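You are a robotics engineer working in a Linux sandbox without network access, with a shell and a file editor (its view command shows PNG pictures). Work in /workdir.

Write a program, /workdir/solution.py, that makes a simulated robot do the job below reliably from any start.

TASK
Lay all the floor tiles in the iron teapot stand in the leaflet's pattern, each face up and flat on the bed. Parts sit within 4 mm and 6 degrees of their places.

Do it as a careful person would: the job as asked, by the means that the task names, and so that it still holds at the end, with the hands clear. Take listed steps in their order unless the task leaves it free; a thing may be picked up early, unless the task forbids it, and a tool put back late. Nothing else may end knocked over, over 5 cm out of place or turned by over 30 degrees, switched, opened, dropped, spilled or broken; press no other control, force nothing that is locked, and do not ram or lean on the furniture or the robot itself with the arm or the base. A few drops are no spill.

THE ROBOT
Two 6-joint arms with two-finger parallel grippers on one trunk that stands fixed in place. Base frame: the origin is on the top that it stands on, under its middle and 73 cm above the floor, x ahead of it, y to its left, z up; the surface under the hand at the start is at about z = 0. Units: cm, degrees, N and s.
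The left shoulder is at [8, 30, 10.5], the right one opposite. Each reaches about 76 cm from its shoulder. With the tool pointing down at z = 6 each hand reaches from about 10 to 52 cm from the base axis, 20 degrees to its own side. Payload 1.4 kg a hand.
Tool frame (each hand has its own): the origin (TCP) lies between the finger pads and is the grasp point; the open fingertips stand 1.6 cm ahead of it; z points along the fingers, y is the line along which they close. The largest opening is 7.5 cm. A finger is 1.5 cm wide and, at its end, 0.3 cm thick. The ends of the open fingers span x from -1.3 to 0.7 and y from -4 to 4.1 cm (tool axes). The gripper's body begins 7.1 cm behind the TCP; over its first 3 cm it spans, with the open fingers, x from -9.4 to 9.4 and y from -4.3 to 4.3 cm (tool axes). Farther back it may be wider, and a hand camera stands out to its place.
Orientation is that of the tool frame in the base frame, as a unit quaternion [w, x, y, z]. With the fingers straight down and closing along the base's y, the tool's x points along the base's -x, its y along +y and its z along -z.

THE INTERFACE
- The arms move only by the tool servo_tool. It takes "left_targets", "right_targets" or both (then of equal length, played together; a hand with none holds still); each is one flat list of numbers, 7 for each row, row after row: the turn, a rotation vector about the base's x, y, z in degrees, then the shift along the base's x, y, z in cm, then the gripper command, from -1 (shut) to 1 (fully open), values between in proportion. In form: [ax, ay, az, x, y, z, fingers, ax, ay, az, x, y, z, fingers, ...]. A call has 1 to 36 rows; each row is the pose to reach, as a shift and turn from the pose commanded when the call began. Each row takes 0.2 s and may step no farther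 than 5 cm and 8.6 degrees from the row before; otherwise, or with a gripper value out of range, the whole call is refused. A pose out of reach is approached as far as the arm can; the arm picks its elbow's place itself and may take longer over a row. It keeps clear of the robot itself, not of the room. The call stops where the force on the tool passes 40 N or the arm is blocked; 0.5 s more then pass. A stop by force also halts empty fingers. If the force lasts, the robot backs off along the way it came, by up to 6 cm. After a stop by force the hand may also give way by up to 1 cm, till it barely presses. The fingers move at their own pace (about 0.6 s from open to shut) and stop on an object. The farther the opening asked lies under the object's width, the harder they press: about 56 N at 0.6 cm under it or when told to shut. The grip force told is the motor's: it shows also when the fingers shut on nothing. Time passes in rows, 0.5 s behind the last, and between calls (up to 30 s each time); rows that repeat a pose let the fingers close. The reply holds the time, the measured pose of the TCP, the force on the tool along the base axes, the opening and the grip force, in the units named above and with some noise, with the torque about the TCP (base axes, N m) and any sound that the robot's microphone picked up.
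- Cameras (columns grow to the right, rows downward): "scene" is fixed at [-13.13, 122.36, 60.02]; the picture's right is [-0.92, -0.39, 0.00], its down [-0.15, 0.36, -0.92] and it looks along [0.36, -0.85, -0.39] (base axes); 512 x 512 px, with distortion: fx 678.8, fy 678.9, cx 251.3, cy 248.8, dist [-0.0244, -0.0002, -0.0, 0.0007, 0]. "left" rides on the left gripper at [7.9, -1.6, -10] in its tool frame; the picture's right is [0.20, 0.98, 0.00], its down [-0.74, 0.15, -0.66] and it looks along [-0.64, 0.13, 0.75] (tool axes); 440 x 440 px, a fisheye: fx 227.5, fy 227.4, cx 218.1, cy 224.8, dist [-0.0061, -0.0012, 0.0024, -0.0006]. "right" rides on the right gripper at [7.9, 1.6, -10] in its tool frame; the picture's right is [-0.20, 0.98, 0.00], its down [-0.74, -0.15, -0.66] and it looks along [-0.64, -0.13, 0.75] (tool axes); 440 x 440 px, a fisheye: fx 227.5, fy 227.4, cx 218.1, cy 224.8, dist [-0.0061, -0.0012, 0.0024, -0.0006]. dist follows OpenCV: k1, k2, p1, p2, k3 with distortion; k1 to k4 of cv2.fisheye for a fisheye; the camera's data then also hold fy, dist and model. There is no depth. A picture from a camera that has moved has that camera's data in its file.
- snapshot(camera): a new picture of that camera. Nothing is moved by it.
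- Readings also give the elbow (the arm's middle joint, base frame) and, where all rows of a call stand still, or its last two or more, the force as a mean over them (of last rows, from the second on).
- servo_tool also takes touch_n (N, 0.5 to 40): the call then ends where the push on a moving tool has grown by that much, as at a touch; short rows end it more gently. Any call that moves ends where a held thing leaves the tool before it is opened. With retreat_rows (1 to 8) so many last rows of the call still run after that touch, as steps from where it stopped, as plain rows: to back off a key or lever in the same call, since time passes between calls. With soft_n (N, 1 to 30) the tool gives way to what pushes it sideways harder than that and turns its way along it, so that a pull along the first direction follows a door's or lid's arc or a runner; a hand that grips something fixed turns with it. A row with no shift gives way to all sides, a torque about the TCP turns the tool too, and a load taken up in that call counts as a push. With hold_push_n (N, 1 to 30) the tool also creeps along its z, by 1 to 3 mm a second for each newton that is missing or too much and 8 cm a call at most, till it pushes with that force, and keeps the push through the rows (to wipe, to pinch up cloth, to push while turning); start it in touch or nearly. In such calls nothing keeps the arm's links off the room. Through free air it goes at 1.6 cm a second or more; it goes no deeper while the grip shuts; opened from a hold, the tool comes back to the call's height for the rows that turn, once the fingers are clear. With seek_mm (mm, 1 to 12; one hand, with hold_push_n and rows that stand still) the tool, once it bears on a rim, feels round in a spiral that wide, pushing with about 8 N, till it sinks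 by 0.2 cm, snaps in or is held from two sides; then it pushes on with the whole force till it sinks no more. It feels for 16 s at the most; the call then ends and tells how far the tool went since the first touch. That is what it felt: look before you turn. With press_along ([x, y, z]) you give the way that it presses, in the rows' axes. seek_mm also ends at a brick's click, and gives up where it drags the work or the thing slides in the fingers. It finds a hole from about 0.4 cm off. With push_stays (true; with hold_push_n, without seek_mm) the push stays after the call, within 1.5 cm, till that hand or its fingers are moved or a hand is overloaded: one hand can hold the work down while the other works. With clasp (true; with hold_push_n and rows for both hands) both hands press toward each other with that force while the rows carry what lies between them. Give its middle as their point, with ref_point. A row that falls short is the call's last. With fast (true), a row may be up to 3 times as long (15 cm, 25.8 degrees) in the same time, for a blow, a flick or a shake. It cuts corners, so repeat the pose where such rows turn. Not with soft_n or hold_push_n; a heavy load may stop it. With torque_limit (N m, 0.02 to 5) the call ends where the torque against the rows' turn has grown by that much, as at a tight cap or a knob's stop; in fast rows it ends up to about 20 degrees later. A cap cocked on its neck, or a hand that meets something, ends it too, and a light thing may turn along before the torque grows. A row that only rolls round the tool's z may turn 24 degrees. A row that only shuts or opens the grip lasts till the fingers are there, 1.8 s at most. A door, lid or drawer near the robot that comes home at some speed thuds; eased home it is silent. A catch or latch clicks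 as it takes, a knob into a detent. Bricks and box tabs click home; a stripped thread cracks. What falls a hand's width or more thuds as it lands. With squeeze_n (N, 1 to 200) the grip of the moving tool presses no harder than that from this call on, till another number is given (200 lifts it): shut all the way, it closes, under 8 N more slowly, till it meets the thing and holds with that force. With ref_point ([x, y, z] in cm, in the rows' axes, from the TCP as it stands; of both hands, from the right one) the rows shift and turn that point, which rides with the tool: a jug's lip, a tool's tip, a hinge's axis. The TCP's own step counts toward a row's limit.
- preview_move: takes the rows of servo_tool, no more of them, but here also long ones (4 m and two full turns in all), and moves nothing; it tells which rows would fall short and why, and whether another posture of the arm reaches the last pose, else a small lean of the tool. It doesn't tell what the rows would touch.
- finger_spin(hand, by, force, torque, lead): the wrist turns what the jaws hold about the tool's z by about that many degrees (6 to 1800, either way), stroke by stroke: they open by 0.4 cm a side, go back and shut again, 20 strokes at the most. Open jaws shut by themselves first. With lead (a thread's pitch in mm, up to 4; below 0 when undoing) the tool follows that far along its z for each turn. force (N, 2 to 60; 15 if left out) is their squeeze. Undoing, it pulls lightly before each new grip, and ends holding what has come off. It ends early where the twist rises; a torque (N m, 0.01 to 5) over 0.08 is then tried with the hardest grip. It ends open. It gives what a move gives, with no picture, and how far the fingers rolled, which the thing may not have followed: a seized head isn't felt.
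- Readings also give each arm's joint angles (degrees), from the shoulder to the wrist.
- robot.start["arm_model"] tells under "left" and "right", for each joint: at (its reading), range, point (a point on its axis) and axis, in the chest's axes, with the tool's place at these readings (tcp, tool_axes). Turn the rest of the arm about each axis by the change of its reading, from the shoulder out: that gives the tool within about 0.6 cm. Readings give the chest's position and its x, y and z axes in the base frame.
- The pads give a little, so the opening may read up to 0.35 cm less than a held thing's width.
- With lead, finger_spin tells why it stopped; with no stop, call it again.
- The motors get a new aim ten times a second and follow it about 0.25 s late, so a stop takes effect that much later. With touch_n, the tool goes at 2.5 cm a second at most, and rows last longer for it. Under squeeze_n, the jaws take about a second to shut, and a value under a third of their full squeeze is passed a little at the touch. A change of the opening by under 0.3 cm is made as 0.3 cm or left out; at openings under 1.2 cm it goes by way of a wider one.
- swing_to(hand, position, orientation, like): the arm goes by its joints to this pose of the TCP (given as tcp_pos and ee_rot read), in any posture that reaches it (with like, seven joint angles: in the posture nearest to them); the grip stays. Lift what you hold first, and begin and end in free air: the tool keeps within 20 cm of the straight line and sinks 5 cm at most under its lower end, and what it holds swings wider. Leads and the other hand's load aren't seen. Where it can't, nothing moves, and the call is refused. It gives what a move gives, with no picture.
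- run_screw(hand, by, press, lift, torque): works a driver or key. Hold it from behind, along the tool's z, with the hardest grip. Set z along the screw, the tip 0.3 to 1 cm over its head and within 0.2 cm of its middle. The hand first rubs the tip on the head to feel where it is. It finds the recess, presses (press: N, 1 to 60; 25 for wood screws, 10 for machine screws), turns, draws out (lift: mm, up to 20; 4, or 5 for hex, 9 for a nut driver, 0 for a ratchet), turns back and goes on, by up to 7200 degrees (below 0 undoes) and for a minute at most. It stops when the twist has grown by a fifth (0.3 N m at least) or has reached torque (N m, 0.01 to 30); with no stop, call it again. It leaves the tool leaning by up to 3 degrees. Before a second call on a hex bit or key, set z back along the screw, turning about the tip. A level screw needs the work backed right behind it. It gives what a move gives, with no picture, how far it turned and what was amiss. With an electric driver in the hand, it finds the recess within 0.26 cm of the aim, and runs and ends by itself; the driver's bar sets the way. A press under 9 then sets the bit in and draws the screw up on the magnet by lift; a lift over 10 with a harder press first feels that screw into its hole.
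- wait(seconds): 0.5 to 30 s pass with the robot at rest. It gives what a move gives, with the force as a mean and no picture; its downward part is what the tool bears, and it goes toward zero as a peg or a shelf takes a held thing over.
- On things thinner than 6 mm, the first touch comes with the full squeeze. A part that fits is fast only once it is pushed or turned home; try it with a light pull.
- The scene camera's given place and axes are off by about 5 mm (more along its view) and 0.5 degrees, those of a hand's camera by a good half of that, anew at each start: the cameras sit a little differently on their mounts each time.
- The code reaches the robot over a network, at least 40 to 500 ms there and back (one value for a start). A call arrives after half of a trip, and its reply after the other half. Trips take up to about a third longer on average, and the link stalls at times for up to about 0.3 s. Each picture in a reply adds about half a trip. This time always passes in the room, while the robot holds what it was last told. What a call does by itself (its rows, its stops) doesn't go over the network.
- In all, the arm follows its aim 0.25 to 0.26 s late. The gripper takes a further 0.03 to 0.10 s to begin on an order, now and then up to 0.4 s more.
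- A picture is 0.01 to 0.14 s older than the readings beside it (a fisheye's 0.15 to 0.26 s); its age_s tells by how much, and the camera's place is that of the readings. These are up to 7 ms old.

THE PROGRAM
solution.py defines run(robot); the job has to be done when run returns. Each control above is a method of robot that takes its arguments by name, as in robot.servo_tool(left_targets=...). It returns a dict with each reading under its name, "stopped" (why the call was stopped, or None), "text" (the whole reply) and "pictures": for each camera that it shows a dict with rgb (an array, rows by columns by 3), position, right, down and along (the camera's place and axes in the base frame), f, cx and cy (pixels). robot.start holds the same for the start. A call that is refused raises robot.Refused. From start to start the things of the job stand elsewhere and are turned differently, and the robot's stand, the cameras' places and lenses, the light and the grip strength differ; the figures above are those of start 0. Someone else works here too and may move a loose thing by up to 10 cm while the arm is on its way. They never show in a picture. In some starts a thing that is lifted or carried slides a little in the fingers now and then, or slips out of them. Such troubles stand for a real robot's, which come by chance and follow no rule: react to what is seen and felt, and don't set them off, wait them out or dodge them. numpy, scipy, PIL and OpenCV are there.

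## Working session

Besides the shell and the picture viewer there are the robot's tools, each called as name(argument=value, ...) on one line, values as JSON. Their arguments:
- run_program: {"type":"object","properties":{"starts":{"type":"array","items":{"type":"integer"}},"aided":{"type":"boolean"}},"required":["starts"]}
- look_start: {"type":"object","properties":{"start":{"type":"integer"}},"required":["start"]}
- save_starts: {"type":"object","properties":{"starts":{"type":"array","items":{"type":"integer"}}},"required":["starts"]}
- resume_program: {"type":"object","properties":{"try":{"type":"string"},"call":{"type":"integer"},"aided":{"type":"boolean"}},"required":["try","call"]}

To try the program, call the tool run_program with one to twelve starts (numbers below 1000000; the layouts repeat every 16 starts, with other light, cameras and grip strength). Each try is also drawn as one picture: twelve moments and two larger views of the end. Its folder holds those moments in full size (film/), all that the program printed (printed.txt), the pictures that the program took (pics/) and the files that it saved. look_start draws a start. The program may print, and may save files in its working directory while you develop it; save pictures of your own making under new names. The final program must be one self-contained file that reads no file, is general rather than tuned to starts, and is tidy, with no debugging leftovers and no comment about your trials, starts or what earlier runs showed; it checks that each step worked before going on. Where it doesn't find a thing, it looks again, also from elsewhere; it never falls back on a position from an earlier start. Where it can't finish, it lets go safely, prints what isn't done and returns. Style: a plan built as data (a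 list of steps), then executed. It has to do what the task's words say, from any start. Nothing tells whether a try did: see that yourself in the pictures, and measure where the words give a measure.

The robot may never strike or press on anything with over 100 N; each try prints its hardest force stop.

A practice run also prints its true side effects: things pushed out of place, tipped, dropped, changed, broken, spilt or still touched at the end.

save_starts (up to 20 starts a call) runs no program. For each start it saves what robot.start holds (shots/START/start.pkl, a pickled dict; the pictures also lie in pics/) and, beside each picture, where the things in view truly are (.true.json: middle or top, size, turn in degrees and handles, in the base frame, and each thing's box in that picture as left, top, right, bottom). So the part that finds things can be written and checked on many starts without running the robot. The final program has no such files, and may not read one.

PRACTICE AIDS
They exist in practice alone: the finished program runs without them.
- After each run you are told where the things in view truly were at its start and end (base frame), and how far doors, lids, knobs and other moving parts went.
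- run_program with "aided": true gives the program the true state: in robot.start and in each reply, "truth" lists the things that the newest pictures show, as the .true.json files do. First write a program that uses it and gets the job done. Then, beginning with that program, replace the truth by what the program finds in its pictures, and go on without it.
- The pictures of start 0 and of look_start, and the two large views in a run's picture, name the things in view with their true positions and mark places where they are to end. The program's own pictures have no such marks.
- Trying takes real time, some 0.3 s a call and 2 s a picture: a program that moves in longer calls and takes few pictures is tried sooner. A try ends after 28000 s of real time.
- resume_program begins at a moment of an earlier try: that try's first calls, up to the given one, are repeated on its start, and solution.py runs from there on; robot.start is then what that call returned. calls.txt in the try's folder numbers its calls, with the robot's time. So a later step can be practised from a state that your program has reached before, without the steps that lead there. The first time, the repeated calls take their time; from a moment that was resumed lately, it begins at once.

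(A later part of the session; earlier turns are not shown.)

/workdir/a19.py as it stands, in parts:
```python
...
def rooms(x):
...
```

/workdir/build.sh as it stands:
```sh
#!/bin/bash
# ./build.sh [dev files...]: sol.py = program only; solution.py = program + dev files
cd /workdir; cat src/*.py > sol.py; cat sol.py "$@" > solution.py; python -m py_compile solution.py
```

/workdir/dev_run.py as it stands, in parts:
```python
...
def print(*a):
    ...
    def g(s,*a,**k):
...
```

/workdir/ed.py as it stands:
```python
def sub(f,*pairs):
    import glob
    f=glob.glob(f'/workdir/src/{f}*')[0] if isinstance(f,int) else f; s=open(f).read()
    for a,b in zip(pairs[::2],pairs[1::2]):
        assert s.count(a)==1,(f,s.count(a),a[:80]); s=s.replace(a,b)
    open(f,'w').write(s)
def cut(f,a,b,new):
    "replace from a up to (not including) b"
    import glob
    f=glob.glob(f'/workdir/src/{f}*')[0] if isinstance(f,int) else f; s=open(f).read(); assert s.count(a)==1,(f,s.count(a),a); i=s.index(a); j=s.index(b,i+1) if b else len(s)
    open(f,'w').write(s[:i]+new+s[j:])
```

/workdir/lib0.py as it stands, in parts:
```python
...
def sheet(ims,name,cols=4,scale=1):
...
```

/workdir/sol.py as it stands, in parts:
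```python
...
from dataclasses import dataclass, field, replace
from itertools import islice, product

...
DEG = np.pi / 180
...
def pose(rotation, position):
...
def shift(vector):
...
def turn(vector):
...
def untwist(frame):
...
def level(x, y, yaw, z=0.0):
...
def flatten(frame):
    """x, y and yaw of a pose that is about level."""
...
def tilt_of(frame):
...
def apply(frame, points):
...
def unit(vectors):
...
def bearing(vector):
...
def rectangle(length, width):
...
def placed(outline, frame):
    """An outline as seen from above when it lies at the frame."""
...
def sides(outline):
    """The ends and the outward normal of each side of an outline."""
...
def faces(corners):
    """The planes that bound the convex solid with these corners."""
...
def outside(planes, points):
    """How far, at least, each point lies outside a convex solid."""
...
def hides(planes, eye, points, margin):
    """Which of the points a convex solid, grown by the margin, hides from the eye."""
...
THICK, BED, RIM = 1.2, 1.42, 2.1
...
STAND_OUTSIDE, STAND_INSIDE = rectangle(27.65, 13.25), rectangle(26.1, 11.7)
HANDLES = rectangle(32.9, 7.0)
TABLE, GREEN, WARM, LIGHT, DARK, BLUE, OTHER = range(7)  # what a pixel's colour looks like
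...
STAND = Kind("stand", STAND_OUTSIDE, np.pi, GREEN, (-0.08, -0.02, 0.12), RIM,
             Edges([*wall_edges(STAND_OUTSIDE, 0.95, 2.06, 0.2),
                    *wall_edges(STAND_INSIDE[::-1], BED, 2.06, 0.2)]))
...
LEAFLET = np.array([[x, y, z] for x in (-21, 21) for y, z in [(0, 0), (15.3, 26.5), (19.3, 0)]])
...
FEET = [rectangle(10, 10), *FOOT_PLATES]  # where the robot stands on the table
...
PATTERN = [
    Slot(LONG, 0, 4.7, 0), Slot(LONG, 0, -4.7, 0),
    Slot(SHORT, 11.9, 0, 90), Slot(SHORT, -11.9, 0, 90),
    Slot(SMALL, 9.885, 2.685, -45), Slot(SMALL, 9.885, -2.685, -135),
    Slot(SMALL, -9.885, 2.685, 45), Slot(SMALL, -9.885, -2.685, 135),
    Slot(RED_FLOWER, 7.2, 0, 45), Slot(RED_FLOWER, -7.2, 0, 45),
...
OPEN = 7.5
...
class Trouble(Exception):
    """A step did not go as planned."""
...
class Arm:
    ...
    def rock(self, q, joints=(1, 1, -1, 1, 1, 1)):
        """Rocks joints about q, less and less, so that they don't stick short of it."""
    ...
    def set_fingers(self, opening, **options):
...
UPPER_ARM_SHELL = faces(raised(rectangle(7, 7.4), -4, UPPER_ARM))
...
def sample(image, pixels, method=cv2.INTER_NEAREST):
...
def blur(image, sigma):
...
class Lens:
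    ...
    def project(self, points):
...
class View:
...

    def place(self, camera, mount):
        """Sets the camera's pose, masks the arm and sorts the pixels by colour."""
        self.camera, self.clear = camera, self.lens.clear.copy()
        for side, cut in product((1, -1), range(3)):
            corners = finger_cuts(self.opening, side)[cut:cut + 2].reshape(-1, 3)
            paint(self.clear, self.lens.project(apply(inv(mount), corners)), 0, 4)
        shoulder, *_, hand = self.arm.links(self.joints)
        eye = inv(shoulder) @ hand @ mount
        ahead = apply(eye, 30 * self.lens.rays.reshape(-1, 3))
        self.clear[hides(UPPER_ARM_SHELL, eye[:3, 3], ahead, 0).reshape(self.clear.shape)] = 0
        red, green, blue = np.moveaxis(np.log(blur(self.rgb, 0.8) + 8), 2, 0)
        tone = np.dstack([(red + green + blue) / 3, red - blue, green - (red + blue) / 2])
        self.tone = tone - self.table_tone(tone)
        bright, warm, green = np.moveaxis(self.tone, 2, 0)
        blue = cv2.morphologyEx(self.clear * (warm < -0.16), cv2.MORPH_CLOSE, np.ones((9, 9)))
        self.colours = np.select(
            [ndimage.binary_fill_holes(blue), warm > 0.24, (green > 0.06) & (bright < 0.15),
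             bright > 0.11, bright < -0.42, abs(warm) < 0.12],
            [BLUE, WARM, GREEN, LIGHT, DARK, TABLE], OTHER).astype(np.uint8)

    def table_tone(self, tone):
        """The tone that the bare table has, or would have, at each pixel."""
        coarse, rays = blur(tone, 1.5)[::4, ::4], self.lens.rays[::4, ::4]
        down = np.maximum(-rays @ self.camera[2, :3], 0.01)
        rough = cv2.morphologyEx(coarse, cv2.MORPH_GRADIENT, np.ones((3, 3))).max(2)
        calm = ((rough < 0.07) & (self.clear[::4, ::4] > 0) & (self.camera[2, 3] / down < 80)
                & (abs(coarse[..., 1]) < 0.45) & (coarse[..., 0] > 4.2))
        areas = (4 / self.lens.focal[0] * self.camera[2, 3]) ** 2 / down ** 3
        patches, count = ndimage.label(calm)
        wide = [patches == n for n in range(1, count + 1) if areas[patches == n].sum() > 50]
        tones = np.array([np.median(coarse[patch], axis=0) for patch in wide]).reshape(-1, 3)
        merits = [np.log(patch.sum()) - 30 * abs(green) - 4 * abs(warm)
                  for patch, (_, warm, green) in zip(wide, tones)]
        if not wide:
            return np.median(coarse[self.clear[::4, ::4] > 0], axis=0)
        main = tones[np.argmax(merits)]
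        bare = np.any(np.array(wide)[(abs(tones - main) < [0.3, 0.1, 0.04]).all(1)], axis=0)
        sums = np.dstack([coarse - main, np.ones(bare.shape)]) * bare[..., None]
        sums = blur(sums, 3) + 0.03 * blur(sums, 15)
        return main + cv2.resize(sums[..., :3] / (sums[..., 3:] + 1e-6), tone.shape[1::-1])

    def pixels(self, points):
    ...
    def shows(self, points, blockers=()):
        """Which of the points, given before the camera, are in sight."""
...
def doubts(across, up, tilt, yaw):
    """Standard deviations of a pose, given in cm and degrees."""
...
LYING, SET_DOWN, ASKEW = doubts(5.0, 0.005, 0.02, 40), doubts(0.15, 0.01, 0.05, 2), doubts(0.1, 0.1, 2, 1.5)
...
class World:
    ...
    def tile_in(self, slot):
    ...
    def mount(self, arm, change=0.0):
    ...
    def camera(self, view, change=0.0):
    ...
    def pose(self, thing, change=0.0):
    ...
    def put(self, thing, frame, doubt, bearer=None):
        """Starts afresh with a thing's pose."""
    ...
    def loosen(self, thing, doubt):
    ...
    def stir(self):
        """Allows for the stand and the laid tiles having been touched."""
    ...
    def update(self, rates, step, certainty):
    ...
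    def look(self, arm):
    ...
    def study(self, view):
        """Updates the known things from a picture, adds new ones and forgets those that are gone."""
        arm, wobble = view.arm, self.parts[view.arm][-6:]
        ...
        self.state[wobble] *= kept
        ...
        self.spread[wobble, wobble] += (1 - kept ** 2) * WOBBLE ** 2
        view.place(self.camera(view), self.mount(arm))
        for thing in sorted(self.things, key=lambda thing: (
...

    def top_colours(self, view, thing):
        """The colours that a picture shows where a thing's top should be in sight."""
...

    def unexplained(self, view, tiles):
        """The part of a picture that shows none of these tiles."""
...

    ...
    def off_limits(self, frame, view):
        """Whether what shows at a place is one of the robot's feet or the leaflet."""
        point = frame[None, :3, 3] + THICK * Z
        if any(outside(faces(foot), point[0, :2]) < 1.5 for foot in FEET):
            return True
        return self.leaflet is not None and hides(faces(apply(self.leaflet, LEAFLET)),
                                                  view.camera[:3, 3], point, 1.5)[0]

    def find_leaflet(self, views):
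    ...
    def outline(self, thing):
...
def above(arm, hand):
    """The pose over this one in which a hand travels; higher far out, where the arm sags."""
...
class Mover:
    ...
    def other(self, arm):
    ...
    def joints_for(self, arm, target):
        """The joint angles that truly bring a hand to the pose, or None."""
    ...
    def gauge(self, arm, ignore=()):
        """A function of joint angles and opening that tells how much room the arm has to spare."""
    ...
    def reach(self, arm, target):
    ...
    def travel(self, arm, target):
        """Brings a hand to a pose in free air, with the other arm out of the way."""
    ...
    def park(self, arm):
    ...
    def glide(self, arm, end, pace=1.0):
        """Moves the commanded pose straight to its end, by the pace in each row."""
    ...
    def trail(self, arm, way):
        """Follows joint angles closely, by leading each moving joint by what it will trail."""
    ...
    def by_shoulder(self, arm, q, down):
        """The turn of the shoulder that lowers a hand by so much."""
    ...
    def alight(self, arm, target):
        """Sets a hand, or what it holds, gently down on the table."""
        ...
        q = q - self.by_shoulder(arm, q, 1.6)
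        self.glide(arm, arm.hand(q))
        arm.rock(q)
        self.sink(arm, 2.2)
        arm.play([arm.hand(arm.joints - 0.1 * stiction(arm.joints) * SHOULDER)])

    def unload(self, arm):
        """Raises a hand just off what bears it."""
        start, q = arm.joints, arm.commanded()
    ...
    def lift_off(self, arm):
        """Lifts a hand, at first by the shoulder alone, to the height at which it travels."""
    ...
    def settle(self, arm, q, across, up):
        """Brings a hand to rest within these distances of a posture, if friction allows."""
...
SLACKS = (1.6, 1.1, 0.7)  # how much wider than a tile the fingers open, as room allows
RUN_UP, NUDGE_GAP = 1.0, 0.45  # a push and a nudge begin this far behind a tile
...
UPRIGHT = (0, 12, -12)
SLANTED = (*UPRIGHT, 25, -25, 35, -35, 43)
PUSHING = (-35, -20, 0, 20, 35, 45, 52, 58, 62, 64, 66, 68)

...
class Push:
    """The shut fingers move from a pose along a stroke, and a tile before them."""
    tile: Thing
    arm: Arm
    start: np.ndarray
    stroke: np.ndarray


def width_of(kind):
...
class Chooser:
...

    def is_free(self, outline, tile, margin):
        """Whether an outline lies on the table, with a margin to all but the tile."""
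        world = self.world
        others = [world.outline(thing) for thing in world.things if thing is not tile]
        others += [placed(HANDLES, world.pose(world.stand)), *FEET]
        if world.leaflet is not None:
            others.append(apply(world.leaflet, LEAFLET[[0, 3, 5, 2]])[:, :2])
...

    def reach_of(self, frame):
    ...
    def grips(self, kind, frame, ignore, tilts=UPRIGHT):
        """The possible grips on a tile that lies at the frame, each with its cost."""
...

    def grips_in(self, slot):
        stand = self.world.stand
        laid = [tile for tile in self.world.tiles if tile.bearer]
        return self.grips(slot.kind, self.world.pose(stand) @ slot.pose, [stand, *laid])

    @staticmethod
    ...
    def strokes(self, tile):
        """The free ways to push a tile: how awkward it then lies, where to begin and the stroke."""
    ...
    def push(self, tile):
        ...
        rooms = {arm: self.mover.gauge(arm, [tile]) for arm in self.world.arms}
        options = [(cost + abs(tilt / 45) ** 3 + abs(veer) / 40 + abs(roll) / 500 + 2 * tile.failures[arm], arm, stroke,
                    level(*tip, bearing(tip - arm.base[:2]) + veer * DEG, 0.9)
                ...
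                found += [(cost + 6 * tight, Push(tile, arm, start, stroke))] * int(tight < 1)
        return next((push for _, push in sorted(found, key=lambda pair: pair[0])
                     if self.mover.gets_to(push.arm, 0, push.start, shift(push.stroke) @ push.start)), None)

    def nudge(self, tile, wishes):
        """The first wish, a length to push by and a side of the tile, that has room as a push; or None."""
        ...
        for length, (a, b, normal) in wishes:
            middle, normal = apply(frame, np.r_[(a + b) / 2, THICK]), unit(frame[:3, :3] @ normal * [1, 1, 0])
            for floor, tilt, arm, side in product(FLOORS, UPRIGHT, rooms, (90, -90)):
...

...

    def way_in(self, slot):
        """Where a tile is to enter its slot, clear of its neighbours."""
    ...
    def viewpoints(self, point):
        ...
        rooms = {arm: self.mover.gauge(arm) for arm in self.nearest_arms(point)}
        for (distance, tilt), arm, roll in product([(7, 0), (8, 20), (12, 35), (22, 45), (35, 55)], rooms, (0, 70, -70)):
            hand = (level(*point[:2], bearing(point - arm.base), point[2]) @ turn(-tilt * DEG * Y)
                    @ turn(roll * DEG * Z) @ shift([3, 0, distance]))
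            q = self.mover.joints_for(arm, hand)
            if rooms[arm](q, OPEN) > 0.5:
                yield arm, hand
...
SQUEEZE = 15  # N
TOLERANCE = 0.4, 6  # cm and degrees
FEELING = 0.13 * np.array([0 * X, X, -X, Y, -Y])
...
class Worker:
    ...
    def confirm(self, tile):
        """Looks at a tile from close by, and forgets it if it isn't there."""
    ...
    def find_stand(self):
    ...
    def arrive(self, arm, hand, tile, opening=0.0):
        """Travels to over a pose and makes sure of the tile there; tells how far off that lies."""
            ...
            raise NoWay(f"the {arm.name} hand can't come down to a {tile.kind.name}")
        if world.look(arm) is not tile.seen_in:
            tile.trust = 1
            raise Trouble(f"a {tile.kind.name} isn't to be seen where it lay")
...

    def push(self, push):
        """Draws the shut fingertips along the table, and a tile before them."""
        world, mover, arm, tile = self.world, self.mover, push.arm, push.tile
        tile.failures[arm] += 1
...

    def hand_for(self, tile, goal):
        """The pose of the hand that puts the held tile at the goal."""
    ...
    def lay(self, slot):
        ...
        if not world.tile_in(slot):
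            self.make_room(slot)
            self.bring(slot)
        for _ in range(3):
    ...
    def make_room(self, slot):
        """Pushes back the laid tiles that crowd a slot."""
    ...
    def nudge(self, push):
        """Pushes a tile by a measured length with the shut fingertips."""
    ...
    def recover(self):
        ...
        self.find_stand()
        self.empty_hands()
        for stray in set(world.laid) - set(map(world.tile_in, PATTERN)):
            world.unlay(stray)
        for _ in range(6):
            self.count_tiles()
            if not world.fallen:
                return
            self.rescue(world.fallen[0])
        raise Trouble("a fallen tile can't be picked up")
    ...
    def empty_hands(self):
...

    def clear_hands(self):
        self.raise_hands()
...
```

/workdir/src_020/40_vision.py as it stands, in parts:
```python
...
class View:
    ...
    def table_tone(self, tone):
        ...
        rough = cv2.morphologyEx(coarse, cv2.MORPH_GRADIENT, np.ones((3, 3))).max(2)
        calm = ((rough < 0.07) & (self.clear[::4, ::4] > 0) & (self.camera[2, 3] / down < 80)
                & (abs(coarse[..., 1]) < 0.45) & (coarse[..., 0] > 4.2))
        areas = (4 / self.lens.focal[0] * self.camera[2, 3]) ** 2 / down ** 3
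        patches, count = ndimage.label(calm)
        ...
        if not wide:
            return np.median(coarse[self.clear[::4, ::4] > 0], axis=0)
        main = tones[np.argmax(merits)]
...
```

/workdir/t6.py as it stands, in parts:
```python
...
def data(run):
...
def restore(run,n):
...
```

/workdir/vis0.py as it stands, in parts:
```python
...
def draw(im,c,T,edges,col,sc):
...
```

View /workdir/v/a.png

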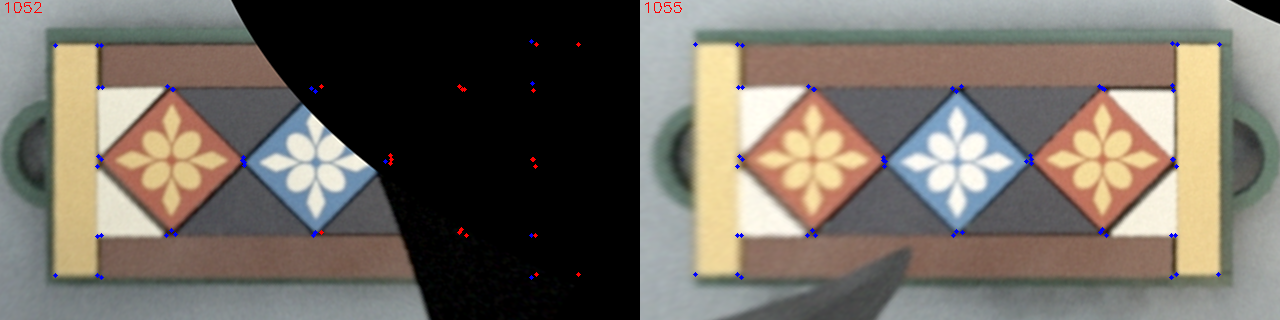

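```bash
cd /workdir && python3 - <<'E'
from ed import *
sub(40,'''    def place(self, camera, mount):
        """Sets the camera's pose, masks the arm and sorts the pixels by colour."""''','''    def place(self, camera, mount, leaflet):
        """Sets the camera's pose, masks the arm and the leaflet, and sorts the pixels by colour."""''',
'''        eye = inv(shoulder) @ hand @ mount
        ahead = apply(eye, 30 * self.lens.rays.reshape(-1, 3))
        self.clear[hides(UPPER_ARM_SHELL, eye[:3, 3], ahead, 0).reshape(self.clear.shape)] = 0
''','''        self.mask(UPPER_ARM_SHELL, inv(shoulder) @ hand @ mount, 30)
        if leaflet is not None:
            self.mask(faces(LEAFLET), inv(leaflet) @ camera, 100)
''','''    def table_tone(self, tone):''','''    def mask(self, solid, eye, depth):
        ahead = apply(eye, depth * self.lens.rays.reshape(-1, 3))
        self.clear[hides(solid, eye[:3, 3], ahead, 0).reshape(self.clear.shape)] = 0

    def table_tone(self, tone):''')
sub(50,'view.place(self.camera(view), self.mount(arm))','view.place(self.camera(view), self.mount(arm), self.leaflet)',
'''        point = frame[None, :3, 3] + THICK * Z
        if any(outside(faces(foot), point[0, :2]) < 1.5 for foot in FEET):
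            return True
        return self.leaflet is not None and hides(faces(apply(self.leaflet, LEAFLET)),
                                                  view.camera[:3, 3], point, 1.5)[0]
''','''        return (any(outside(faces(foot), frame[:2, 3]) < 1.5 for foot in FEET)
                or self.behind_leaflet(frame[:3, 3] + THICK * Z, view.camera))

    def behind_leaflet(self, point, camera):
        return self.leaflet is not None and hides(faces(apply(self.leaflet, LEAFLET)),
                                                  camera[:3, 3], point[None], 1.5)[0]
''','''    def unexplained(self, view, tiles):''','''    def shows_tile(self, view, tile):
        """Whether a picture shows a tile's edges, or at least its colour, where it is thought to lie."""
        colours = self.top_colours(view, tile)
        return tile.seen_in is view or (colours == tile.kind.colour).sum() > 0.95 * max(colours.size, 20)

    def unexplained(self, view, tiles):''')
sub(60,'''        self.glide(arm, arm.hand(q))
        for leniency in np.linspace(1, 2, 8):
            arm.rock(q)
            miss = untwist(inv(arm.aim) @ arm.hand(arm.joints))
            if leniency > 1 and norm(miss[:3]) > 0.6:
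''','''        self.glide(arm, arm.hand(q))
        miss = np.zeros(6)
        for leniency in np.linspace(1, 2, 8):
            arm.rock(q)
            before, miss = miss, untwist(inv(arm.aim) @ arm.hand(arm.joints))
            if min(norm(before[:3]), norm(miss[:3])) > 0.55:
''')
sub(70,'''    stroke: np.ndarray
''','''    stroke: np.ndarray
    manner: tuple = ()
''','''        others = [world.outline(thing) for thing in world.things if thing is not tile]
        others += [placed(HANDLES, world.pose(world.stand)), *FEET]
''','''        others = [*FEET, *(world.outline(other) for other in world.things if thing not in (other, other.bearer))]
        if thing is not world.stand:
            others.append(placed(HANDLES, world.pose(world.stand)))
''','''    def is_free(self, outline, tile, margin):
        """Whether an outline lies on the table, with a margin to all but the tile."""''','''    def is_free(self, outline, thing, margin):
        """Whether an outline lies on the table, with a margin to all but the thing."""''',
'''    def grips_in(self, slot):
        stand = self.world.stand
        laid = [tile for tile in self.world.tiles if tile.bearer]
        return self.grips(slot.kind, self.world.pose(stand) @ slot.pose, [stand, *laid])
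''','''    def grips_in(self, slot, offset=0):
        """The grips that can leave a tile in a slot, were the stand shifted by the offset."""
        stand = self.world.stand
        laid = [tile for tile in self.world.tiles if tile.bearer]
        return self.grips(slot.kind, self.world.pose(stand) @ shift(offset) @ slot.pose, [stand, *laid])

    def out_of_reach(self, offset=0):
        return [slot for slot in PATTERN if not (self.world.tile_in(slot) or self.grips_in(slot, offset))]
''','np.r_[(a + b) / 2, THICK])','np.r_[(a + b) / 2, tile.kind.height])',
'''    def way_in(self, slot):''','''    def tow(self):
        """The push on the stand's rim or on a laid border that brings most slots within reach, or None."""
        stand = self.world.stand
        walls = [side for outline in (STAND_INSIDE[::-1], WITHIN_BORDERS[::-1], STAND_OUTSIDE)
                 for side in sides(outline)]

        @cache
        def cost(*offset):
            there = self.world.pose(stand) @ shift(offset)
            return (len(self.out_of_reach(0.7 * np.array(offset))) + 0.02 * self.reach_of(there)
                    + 0.1 * norm(offset) - 1.5 * self.is_free(placed(STAND_OUTSIDE, there), stand, 1))
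        return self.nudge(stand, sorted(product((2.0, 4.0), walls), key=lambda wish: cost(*-wish[0] * wish[1][2])))

    def way_in(self, slot):''',
'''            q = self.mover.joints_for(arm, hand)
            if rooms[arm](q, OPEN) > 0.5:''','''            q = self.mover.joints_for(arm, hand)
            if rooms[arm](q, OPEN) > 0.5 and not self.world.behind_leaflet(point, hand @ arm.mount):''',
'''        for (distance, tilt), arm, roll in product([(7, 0), (8, 20), (12, 35), (22, 45), (35, 55)], rooms, (0, 70, -70)):
            hand = (level(*point[:2], bearing(point - arm.base), point[2]) @ turn(-tilt * DEG * Y)
                    @ turn(roll * DEG * Z) @ shift([3, 0, distance]))
''','''        for aside, (distance, tilt), arm, roll in product((0, 7, -7), STAND_OFFS, rooms, (0, 70, -70)):
            hand = (level(*point[:2], bearing(point - arm.base), point[2]) @ shift(aside * Y)
                    @ turn(-tilt * DEG * Y) @ turn(roll * DEG * Z) @ shift([3, 0, distance]))
''','''PUSHING = (-35''','''STAND_OFFS = [(7, 0), (8, 20), (12, 35), (22, 45), (35, 55)]  # distances and tilts to look from
PUSHING = (-35''')
cut(70,'        options = [(cost + abs(tilt / 45) ** 3','        return next((push for _, push in sorted(found','''        options = []
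        for (cost, tip, stroke), manner in product(self.strokes(tile), product(rooms, PUSHING, (0, 85, -85))):
            arm, tilt, roll = manner
            cost += abs(tilt / 45) ** 3 + abs(roll) / 500 + 2 * tile.failures[arm] + 4 * tile.failures[manner]
            for veer in (0, 18, -18, 35, -35):
                start = (level(*tip, bearing(tip - arm.base[:2]) + veer * DEG, 0.9)
                         @ turn(-tilt * DEG * Y) @ turn(roll * DEG * Z))
                options.append((cost + abs(veer) / 40, Push(tile, arm, start, stroke, manner)))
        found = []
        for cost, push in sorted(options, key=lambda pair: pair[0]):
            q = self.mover.joints_for(push.arm, push.start) if len(found) < 150 else None
            if q is not None:
                way = (above(push.arm, push.start), *(shift(part * push.stroke) @ push.start for part in (0, 0.5, 1)))
                tight = -min(0, *(rooms[push.arm](self.mover.joints_for(push.arm, hand), 0) for hand in way))
                if tight < 1:
                    found.append((cost + 6 * tight + max(0, 33 - q[2] / DEG) / 4, push))
''')
cut(80,'    def push(self, push):','    def hand_for(','''    def draw(self, push, start):
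        """Draws the shut fingertips along what they come down on, and a thing before them."""
        world, mover, arm, thing = self.world, self.mover, push.arm, push.thing
        press = 0.2 + 1.4 * np.sin(tilt_of(start)) ** 4
        way = [mover.reach(arm, shift(part * push.stroke) @ start)
               for part in np.linspace(0.05, 1, 24) ** 1.5]
        mover.alight(arm, start)
        mover.trail(arm, [q + mover.by_shoulder(arm, q, press) for q in way])
        mover.lift_off(arm)
        pushed = shift(push.stroke - RUN_UP * unit(push.stroke)) @ world.pose(thing)
        world.put(thing, level(*flatten(pushed)), LYING if thing.kind is STAND else doubts(1.5, 0.005, 0.02, 20))

    def push(self, push):
        arm, tile = push.arm, push.thing
        tile.failures.update([arm, push.manner])
        arm.set_fingers(0, squeeze_n=SQUEEZE)
        self.draw(push, self.arrive(arm, push.start, tile) @ push.start)
        tile.failures.clear()
        if self.world.look(arm) is not tile.seen_in:
            self.confirm(tile)

    def tow_stand(self):
        """Draws the stand a little nearer if it stands where some of its slots are out of reach."""
        for _ in range(3):
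            push = self.choose.out_of_reach() and self.choose.tow()
            if not push:
                return
            push.arm.set_fingers(0, squeeze_n=SQUEEZE)
            self.mover.travel(push.arm, above(push.arm, push.start))
            self.draw(push, push.start)
            self.world.stir()
            self.find_stand()

    def take(self, tile, grip):
        """Pinches a tile by its upper edge, measures how it sits in the fingers and lifts it."""
        world, mover, arm, width = self.world, self.mover, grip.arm, width_of(tile.kind)
        tile.failures[grip] += 1
        arm.grip = OPEN
        self.arrive(arm, world.pose(tile) @ grip.pose(), tile, width + SLACKS[0])
        slack = self.choose.slack(grip, tile.kind, world.pose(tile), mover.gauge(arm, [tile]))
        if not slack:
            raise Trouble(f"no room for the fingers at a {tile.kind.name}")
        arm.set_fingers(width + slack)
        if grip.tilt in UPRIGHT or tile in world.fallen:
            mover.settle(arm, mover.reach(arm, world.pose(tile) @ grip.pose()), 0.16, 0.09)
        else:
            mover.alight(arm, world.pose(tile) @ grip.pose())
        arm.set_fingers(0, squeeze_n=SQUEEZE)
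        world.loosen(tile, ASKEW if tile in world.fallen else doubts(0.12, 0, 0, 1.5))
        measured = world.look(arm) is tile.seen_in
        if abs(arm.opening - width) > 0.3 or tile not in world.things:
            raise Trouble(f"the fingers missed a {tile.kind.name}")
        if measured:
            world.put(tile, world.pose(tile), doubts(0.02, 0.02, 0.3, 0.3), arm)
        else:
            world.put(tile, world.hand(arm) @ inv(grip.pose()), 1.5 * ASKEW, arm)
        mover.lift_off(arm)
        tile.failures.clear()

''')
sub(70,'''    """The shut fingers move from a pose along a stroke, and a tile before them."""
    tile: Thing''','''    """The shut fingers move from a pose along a stroke, and a thing before them."""
    thing: Thing''')
sub(80,'push.arm, push.tile','push.arm, push.thing','''        if world.look(arm) is not tile.seen_in:
            tile.trust = 1''','''        if not world.shows_tile(world.look(arm), tile):
            tile.trust = 1''','''            self.make_room(slot)
''','''            self.tow_stand()
            self.make_room(slot)
''','''            if not world.fallen:
                return
            self.rescue''','''            self.park_hands()
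            if not world.fallen:
                return
            self.rescue''','''        self.empty_hands()
        for arm in self.world.arms:
            self.mover.park(arm)
''','''        self.empty_hands()
        self.park_hands()
''','''    def clear_hands(self):''','''    def park_hands(self):
        for arm in self.world.arms:
            self.mover.park(arm)

    def clear_hands(self):''','TOLERANCE = 0.4, 6  # cm and degrees','TOLERANCE = 0.5, 7  # cm and degrees: what the task allows, and what a picture may be off by')
sub(10,'from itertools','from functools import cache\nfrom itertools')
sub('dev_run.py','p.tile','p.thing')
E
echo "_hook(Worker,'draw',lambda s,p,st:f'{_desc(s.world,p.thing)} {p.stroke} from {st[:3,3]}'); _hook(Worker,'find_stand',None,lambda s,r:_desc(s.world,s.world.stand))" >> dev_run.py
./build.sh dev_log.py dev_run.py; python3 --version; python3 - <<'E'
from t6 import *
import time
k,w,v=restore('020_start87',[n for n in data('020_start87')[1] if n>380][0]); t=time.time(); print(len(w.laid),[str(s) for s in k.choose.out_of_reach()],time.time()-t); p=k.choose.tow(); print(time.time()-t,p.arm.name,p.stroke,(inv(w.pose(w.stand))@p.start)[:3,3],tilt_of(p.start)/DEG)
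E
D=22 python3 t7.py 020/84:long:292 2>&1 | cut -c1-190
```

```text
Python 3.13.15
1 ['short border at (-11.9, 0)', 'small triangle at (-9.885, -2.685)'] 0.3106362819671631
020/84:long:292 grain 3.7
  fit [ 48.73 -15.2   -0.  ] sup 0.76 doubt 5.8 [-0.04 -0.02 -0.    0.01 -0.01 -0.15] tone [-0.7   0.45 -0.21] d 15  fit [ 48.73 -15.2   -0.  ] sup 0.78 doubt 6.9 [-0.05 -0.02 -0.01  0.01 -0
  fit [ 36.29 -24.15   1.42] sup 1.00 doubt 0.4 [-0.    0.01  0.03  0.05 -0.03  0.04] tone [-0.13  0.37 -0.16] d 20   -> True
  fit [ 48.29 -14.76  -0.  ] sup 0.76 doubt 11.3 [-0.66  0.03 -0.01  0.01 -0.01 -0.64] tone [-0.7   0.45 -0.21] d 15   -> TrueTraceback (most recent call last):
  File "<stdin>", line 3, in <module>
  File "/workdir/sol.py", line 1720, in tow
    walls = [side for outline in (STAND_INSIDE[::-1], WITHIN_BORDERS[::-1], STAND_OUTSIDE)
                                                      ^^^^^^^^^^^^^^
NameError: name 'WITHIN_BORDERS' is not defined
```

```bash
cd /workdir && python3 - <<'E'
from ed import *
sub(20,'HANDLES = rectangle(32.9, 7.0)','HANDLES, WITHIN_BORDERS = rectangle(32.9, 7.0), rectangle(21.7, 7.3)')
E
./build.sh dev_log.py dev_run.py; timeout 560 python3 - <<'E'
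from t6 import *
import time,glob
k,w,v=restore('020_start87',[n for n in data('020_start87')[1] if n>380][0]); t=time.time(); p=k.choose.tow(); print(time.time()-t,p.arm.name,p.stroke,(inv(w.pose(w.stand))@p.start)[:3,3],tilt_of(p.start)/DEG)
T=[];B=[]
for run in sorted(glob.glob('runs/020*')+glob.glob('runs/018*')):
    run=run[5:]
    for n in list(data(run)[1])[3:120:12]:
        k,w,v=restore(run,n); v.place(w.camera(v),w.mount(v.arm),w.leaflet); l=np.log(blur(v.rgb,1.5)+8); g=l[...,1]-(l[...,0]+l[...,2])/2
        T.append(np.median(g[(v.colours==TABLE)&(v.clear>0)]))
        top=apply(inv(v.camera)@w.pose(w.stand),STAND.top); px=v.lens.project(top[v.shows(top)])
        if len(px):
            m=sample(v.colours,px)==GREEN
            if m.sum()>10: B.append(np.median(sample(g.astype(np.float32),px)[m]))
np.set_printoptions(precision=3); print(np.percentile(T,[0,2,10,50,90,98,100]),np.percentile(B,[0,2,10,50,90,100]))
E
```

```text
7.435929298400879 right [-3.   -3.29 -0.  ] [0.   2.85 1.6 ] 0.0
[-0.013 -0.012 -0.002  0.012  0.03   0.041  0.044] [0.099 0.102 0.111 0.128 0.15  0.163]
```

```bash
cd /workdir && python3 - <<'E'
from ed import *
sub(40,'''        calm = ((rough < 0.07) & (self.clear[::4, ::4] > 0) & (self.camera[2, 3] / down < 80)
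                & (abs(coarse[..., 1]) < 0.45) & (coarse[..., 0] > 4.2))
''','''        grey = (self.clear[::4, ::4] > 0) & (abs(coarse[..., 1:]) < [0.45, 0.075]).all(2)
        calm = grey & (rough < 0.07) & (self.camera[2, 3] / down < 80) & (coarse[..., 0] > 4.2)
''','np.median(coarse[self.clear[::4, ::4] > 0], axis=0)','np.median(coarse[grey], axis=0)')
E
./build.sh dev_log.py dev_run.py
sed -n '1,/^class View/p' src/40_vision.py | grep -n "def \|class " ; cat sk.py; for s in 75 77 79 66; do n=$(grep "DROP" runs/019_start$s/trace.txt | tail -1 | awk '{print $1}'); awk -v a=$n '$1>a' runs/019_start$s/trace.txt | head -2 | cut -c1-100; done
```

```text
12:def sample(image, pixels, method=cv2.INTER_NEAREST):
17:def blur(image, sigma):
21:def paint(image, pixels, value, margin=0):
30:class Lens:
33:    def __init__(self, picture):
45:    def project(self, points):
52:class Sighting:
61:class View:
# seeker test: sk.py RUN:kind:n1,n2,..   (world restored before n1, views studied in order)
from t6 import *
import sol
def views_of(run,ns,drop=None):
    k,w,v=restore(run,ns[0]); L,K=data(run); V=[]
    if drop: w.things=[t for t in w.things if not drop(w,t)]
    for n in ns:
        for a,s in zip(w.arms,K[n]['arms']): a.joints,a.aim,a.opening,a.grip=s
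        a=[a for a in w.arms if a.name==K[n]['arm']][0]; v=View(a,w.lenses[a],L[n][2]['pictures'][a.name]['rgb']); w.study(v); V.append(v)
    return k,w,V
def pic(w,v,F,kind,r=55,s=2.4):
    im=cv2.resize(np.uint8(255*(v.rgb/255)**.75),None,fx=s,fy=s,interpolation=cv2.INTER_CUBIC); r=int(r*s*(1+(kind.radius>5)*.5+(kind.radius>8)*.9))
    for p in v.trace(kind.edges,inv(v.camera)@F,())[1]: cv2.circle(im,tuple(map(int,np.rint((p+.5)*s-.5))),1,(0,255,0),-1)
    c=(v.pixels(F[None,:3,3]+THICK*Z)[0]*s).clip(r,440*s-r).astype(int); return cv2.resize(im[c[1]-r:c[1]+r,c[0]-r:c[0]+r],(220,220),interpolation=cv2.INTER_AREA)
def seek(w,kind,V):
    s=Seeker(w,w.new_thing(kind),V); R=[]; f=s.refine
    def refine(views,*a):
        r=f(views,*a); R.append((len(views),r)); return r
    s.refine=refine; t0=time.time(); ok=s.best_pose() is not None; fin=sorted([r for n,r in R[-8:]],key=s.merit)[::-1]
    print(ok,f'{time.time()-t0:.0f}s {len(R)}',*[f'| {r[0]:.2f} {r[1][:3,3].round(1)} t{tilt_of(r[1])/DEG:.0f}' for r in fin[:7:3]])
    return fin[0][1] if fin else None
if __name__=='__main__':
    ims=[]
    for a in sys.argv[1:]:
        r,pre,ns=a.split(':'); kind=[q for q in TILES if q.name.startswith(pre)][0]
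        k,w,V=views_of(r.replace('/','_start'),eval(ns+','),lambda w,t:t.kind is kind is BLUE_FLOWER); F=seek(w,kind,V)
        if F is not None: ims+=[pic(w,v,F,kind) for v in (V*3)[:3]]
    sheet(ims,'v/a.png',6,1)
 112 search_near [ 39.13 -15.22   1.2 ]
 127   best_pose long border [ 40.75 -14.95  89.1 ] z 1.57 tilt 29
1152 search_near [ 40.45 -27.67   1.2 ]
1167   best_pose large triangle none
 887 search_near [37.01 16.86  1.2 ]
 902   best_pose large triangle none
 985 search_near [31.87 34.64  1.2 ]
1000   best_pose red flower none
```

```bash
cd /workdir && cat > a22.py <<'E'
from t6 import *
ims=[]; pal=np.array([[150,150,150],[0,200,0],[220,100,0],[255,255,255],[0,0,0],[0,0,255],[255,0,255]],np.uint8)
for run,n0,p,R in [('019_start75',112,(40.5,-15,1.5),70),('019_start77',1152,(40.45,-27.67,2),70),('019_start79',887,(37,16.9,2),70),('019_start66',985,(31.9,34.6,2),70),('020_start86',128,(29.7,-12,2.6),70)]:
    row=[];row2=[]
    for n in [n for n in data(run)[1] if n>n0][:5:2]:
        k,w,v=restore(run,n); w.study(v); c=v.pixels(np.array([p],float))[0].clip(R,440-R).astype(int); s=np.s_[c[1]-R:c[1]+R,c[0]-R:c[0]+R]
        row.append(cv2.resize(np.uint8(255*(v.rgb[s]/255)**.8),(230,230),interpolation=cv2.INTER_CUBIC)); row2.append(cv2.resize((pal[v.colours]*v.clear[...,None].astype(np.uint8))[s],(230,230),interpolation=cv2.INTER_NEAREST))
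        if run[-2:]=='86': print(sample(v.tone,v.pixels(np.array([[29.5,-12,2.6],[29.4,-14,2.6]]))).ravel())
    ims+=row+row2
sheet(ims,'v/a.png',6,1)
E
python3 a22.py
```

```text
[0.03 0.23 0.02 0.04 0.23 0.02]
[0.05 0.23 0.02 0.07 0.24 0.02]
[-0.09  0.22  0.03 -0.06  0.22  0.02]
```

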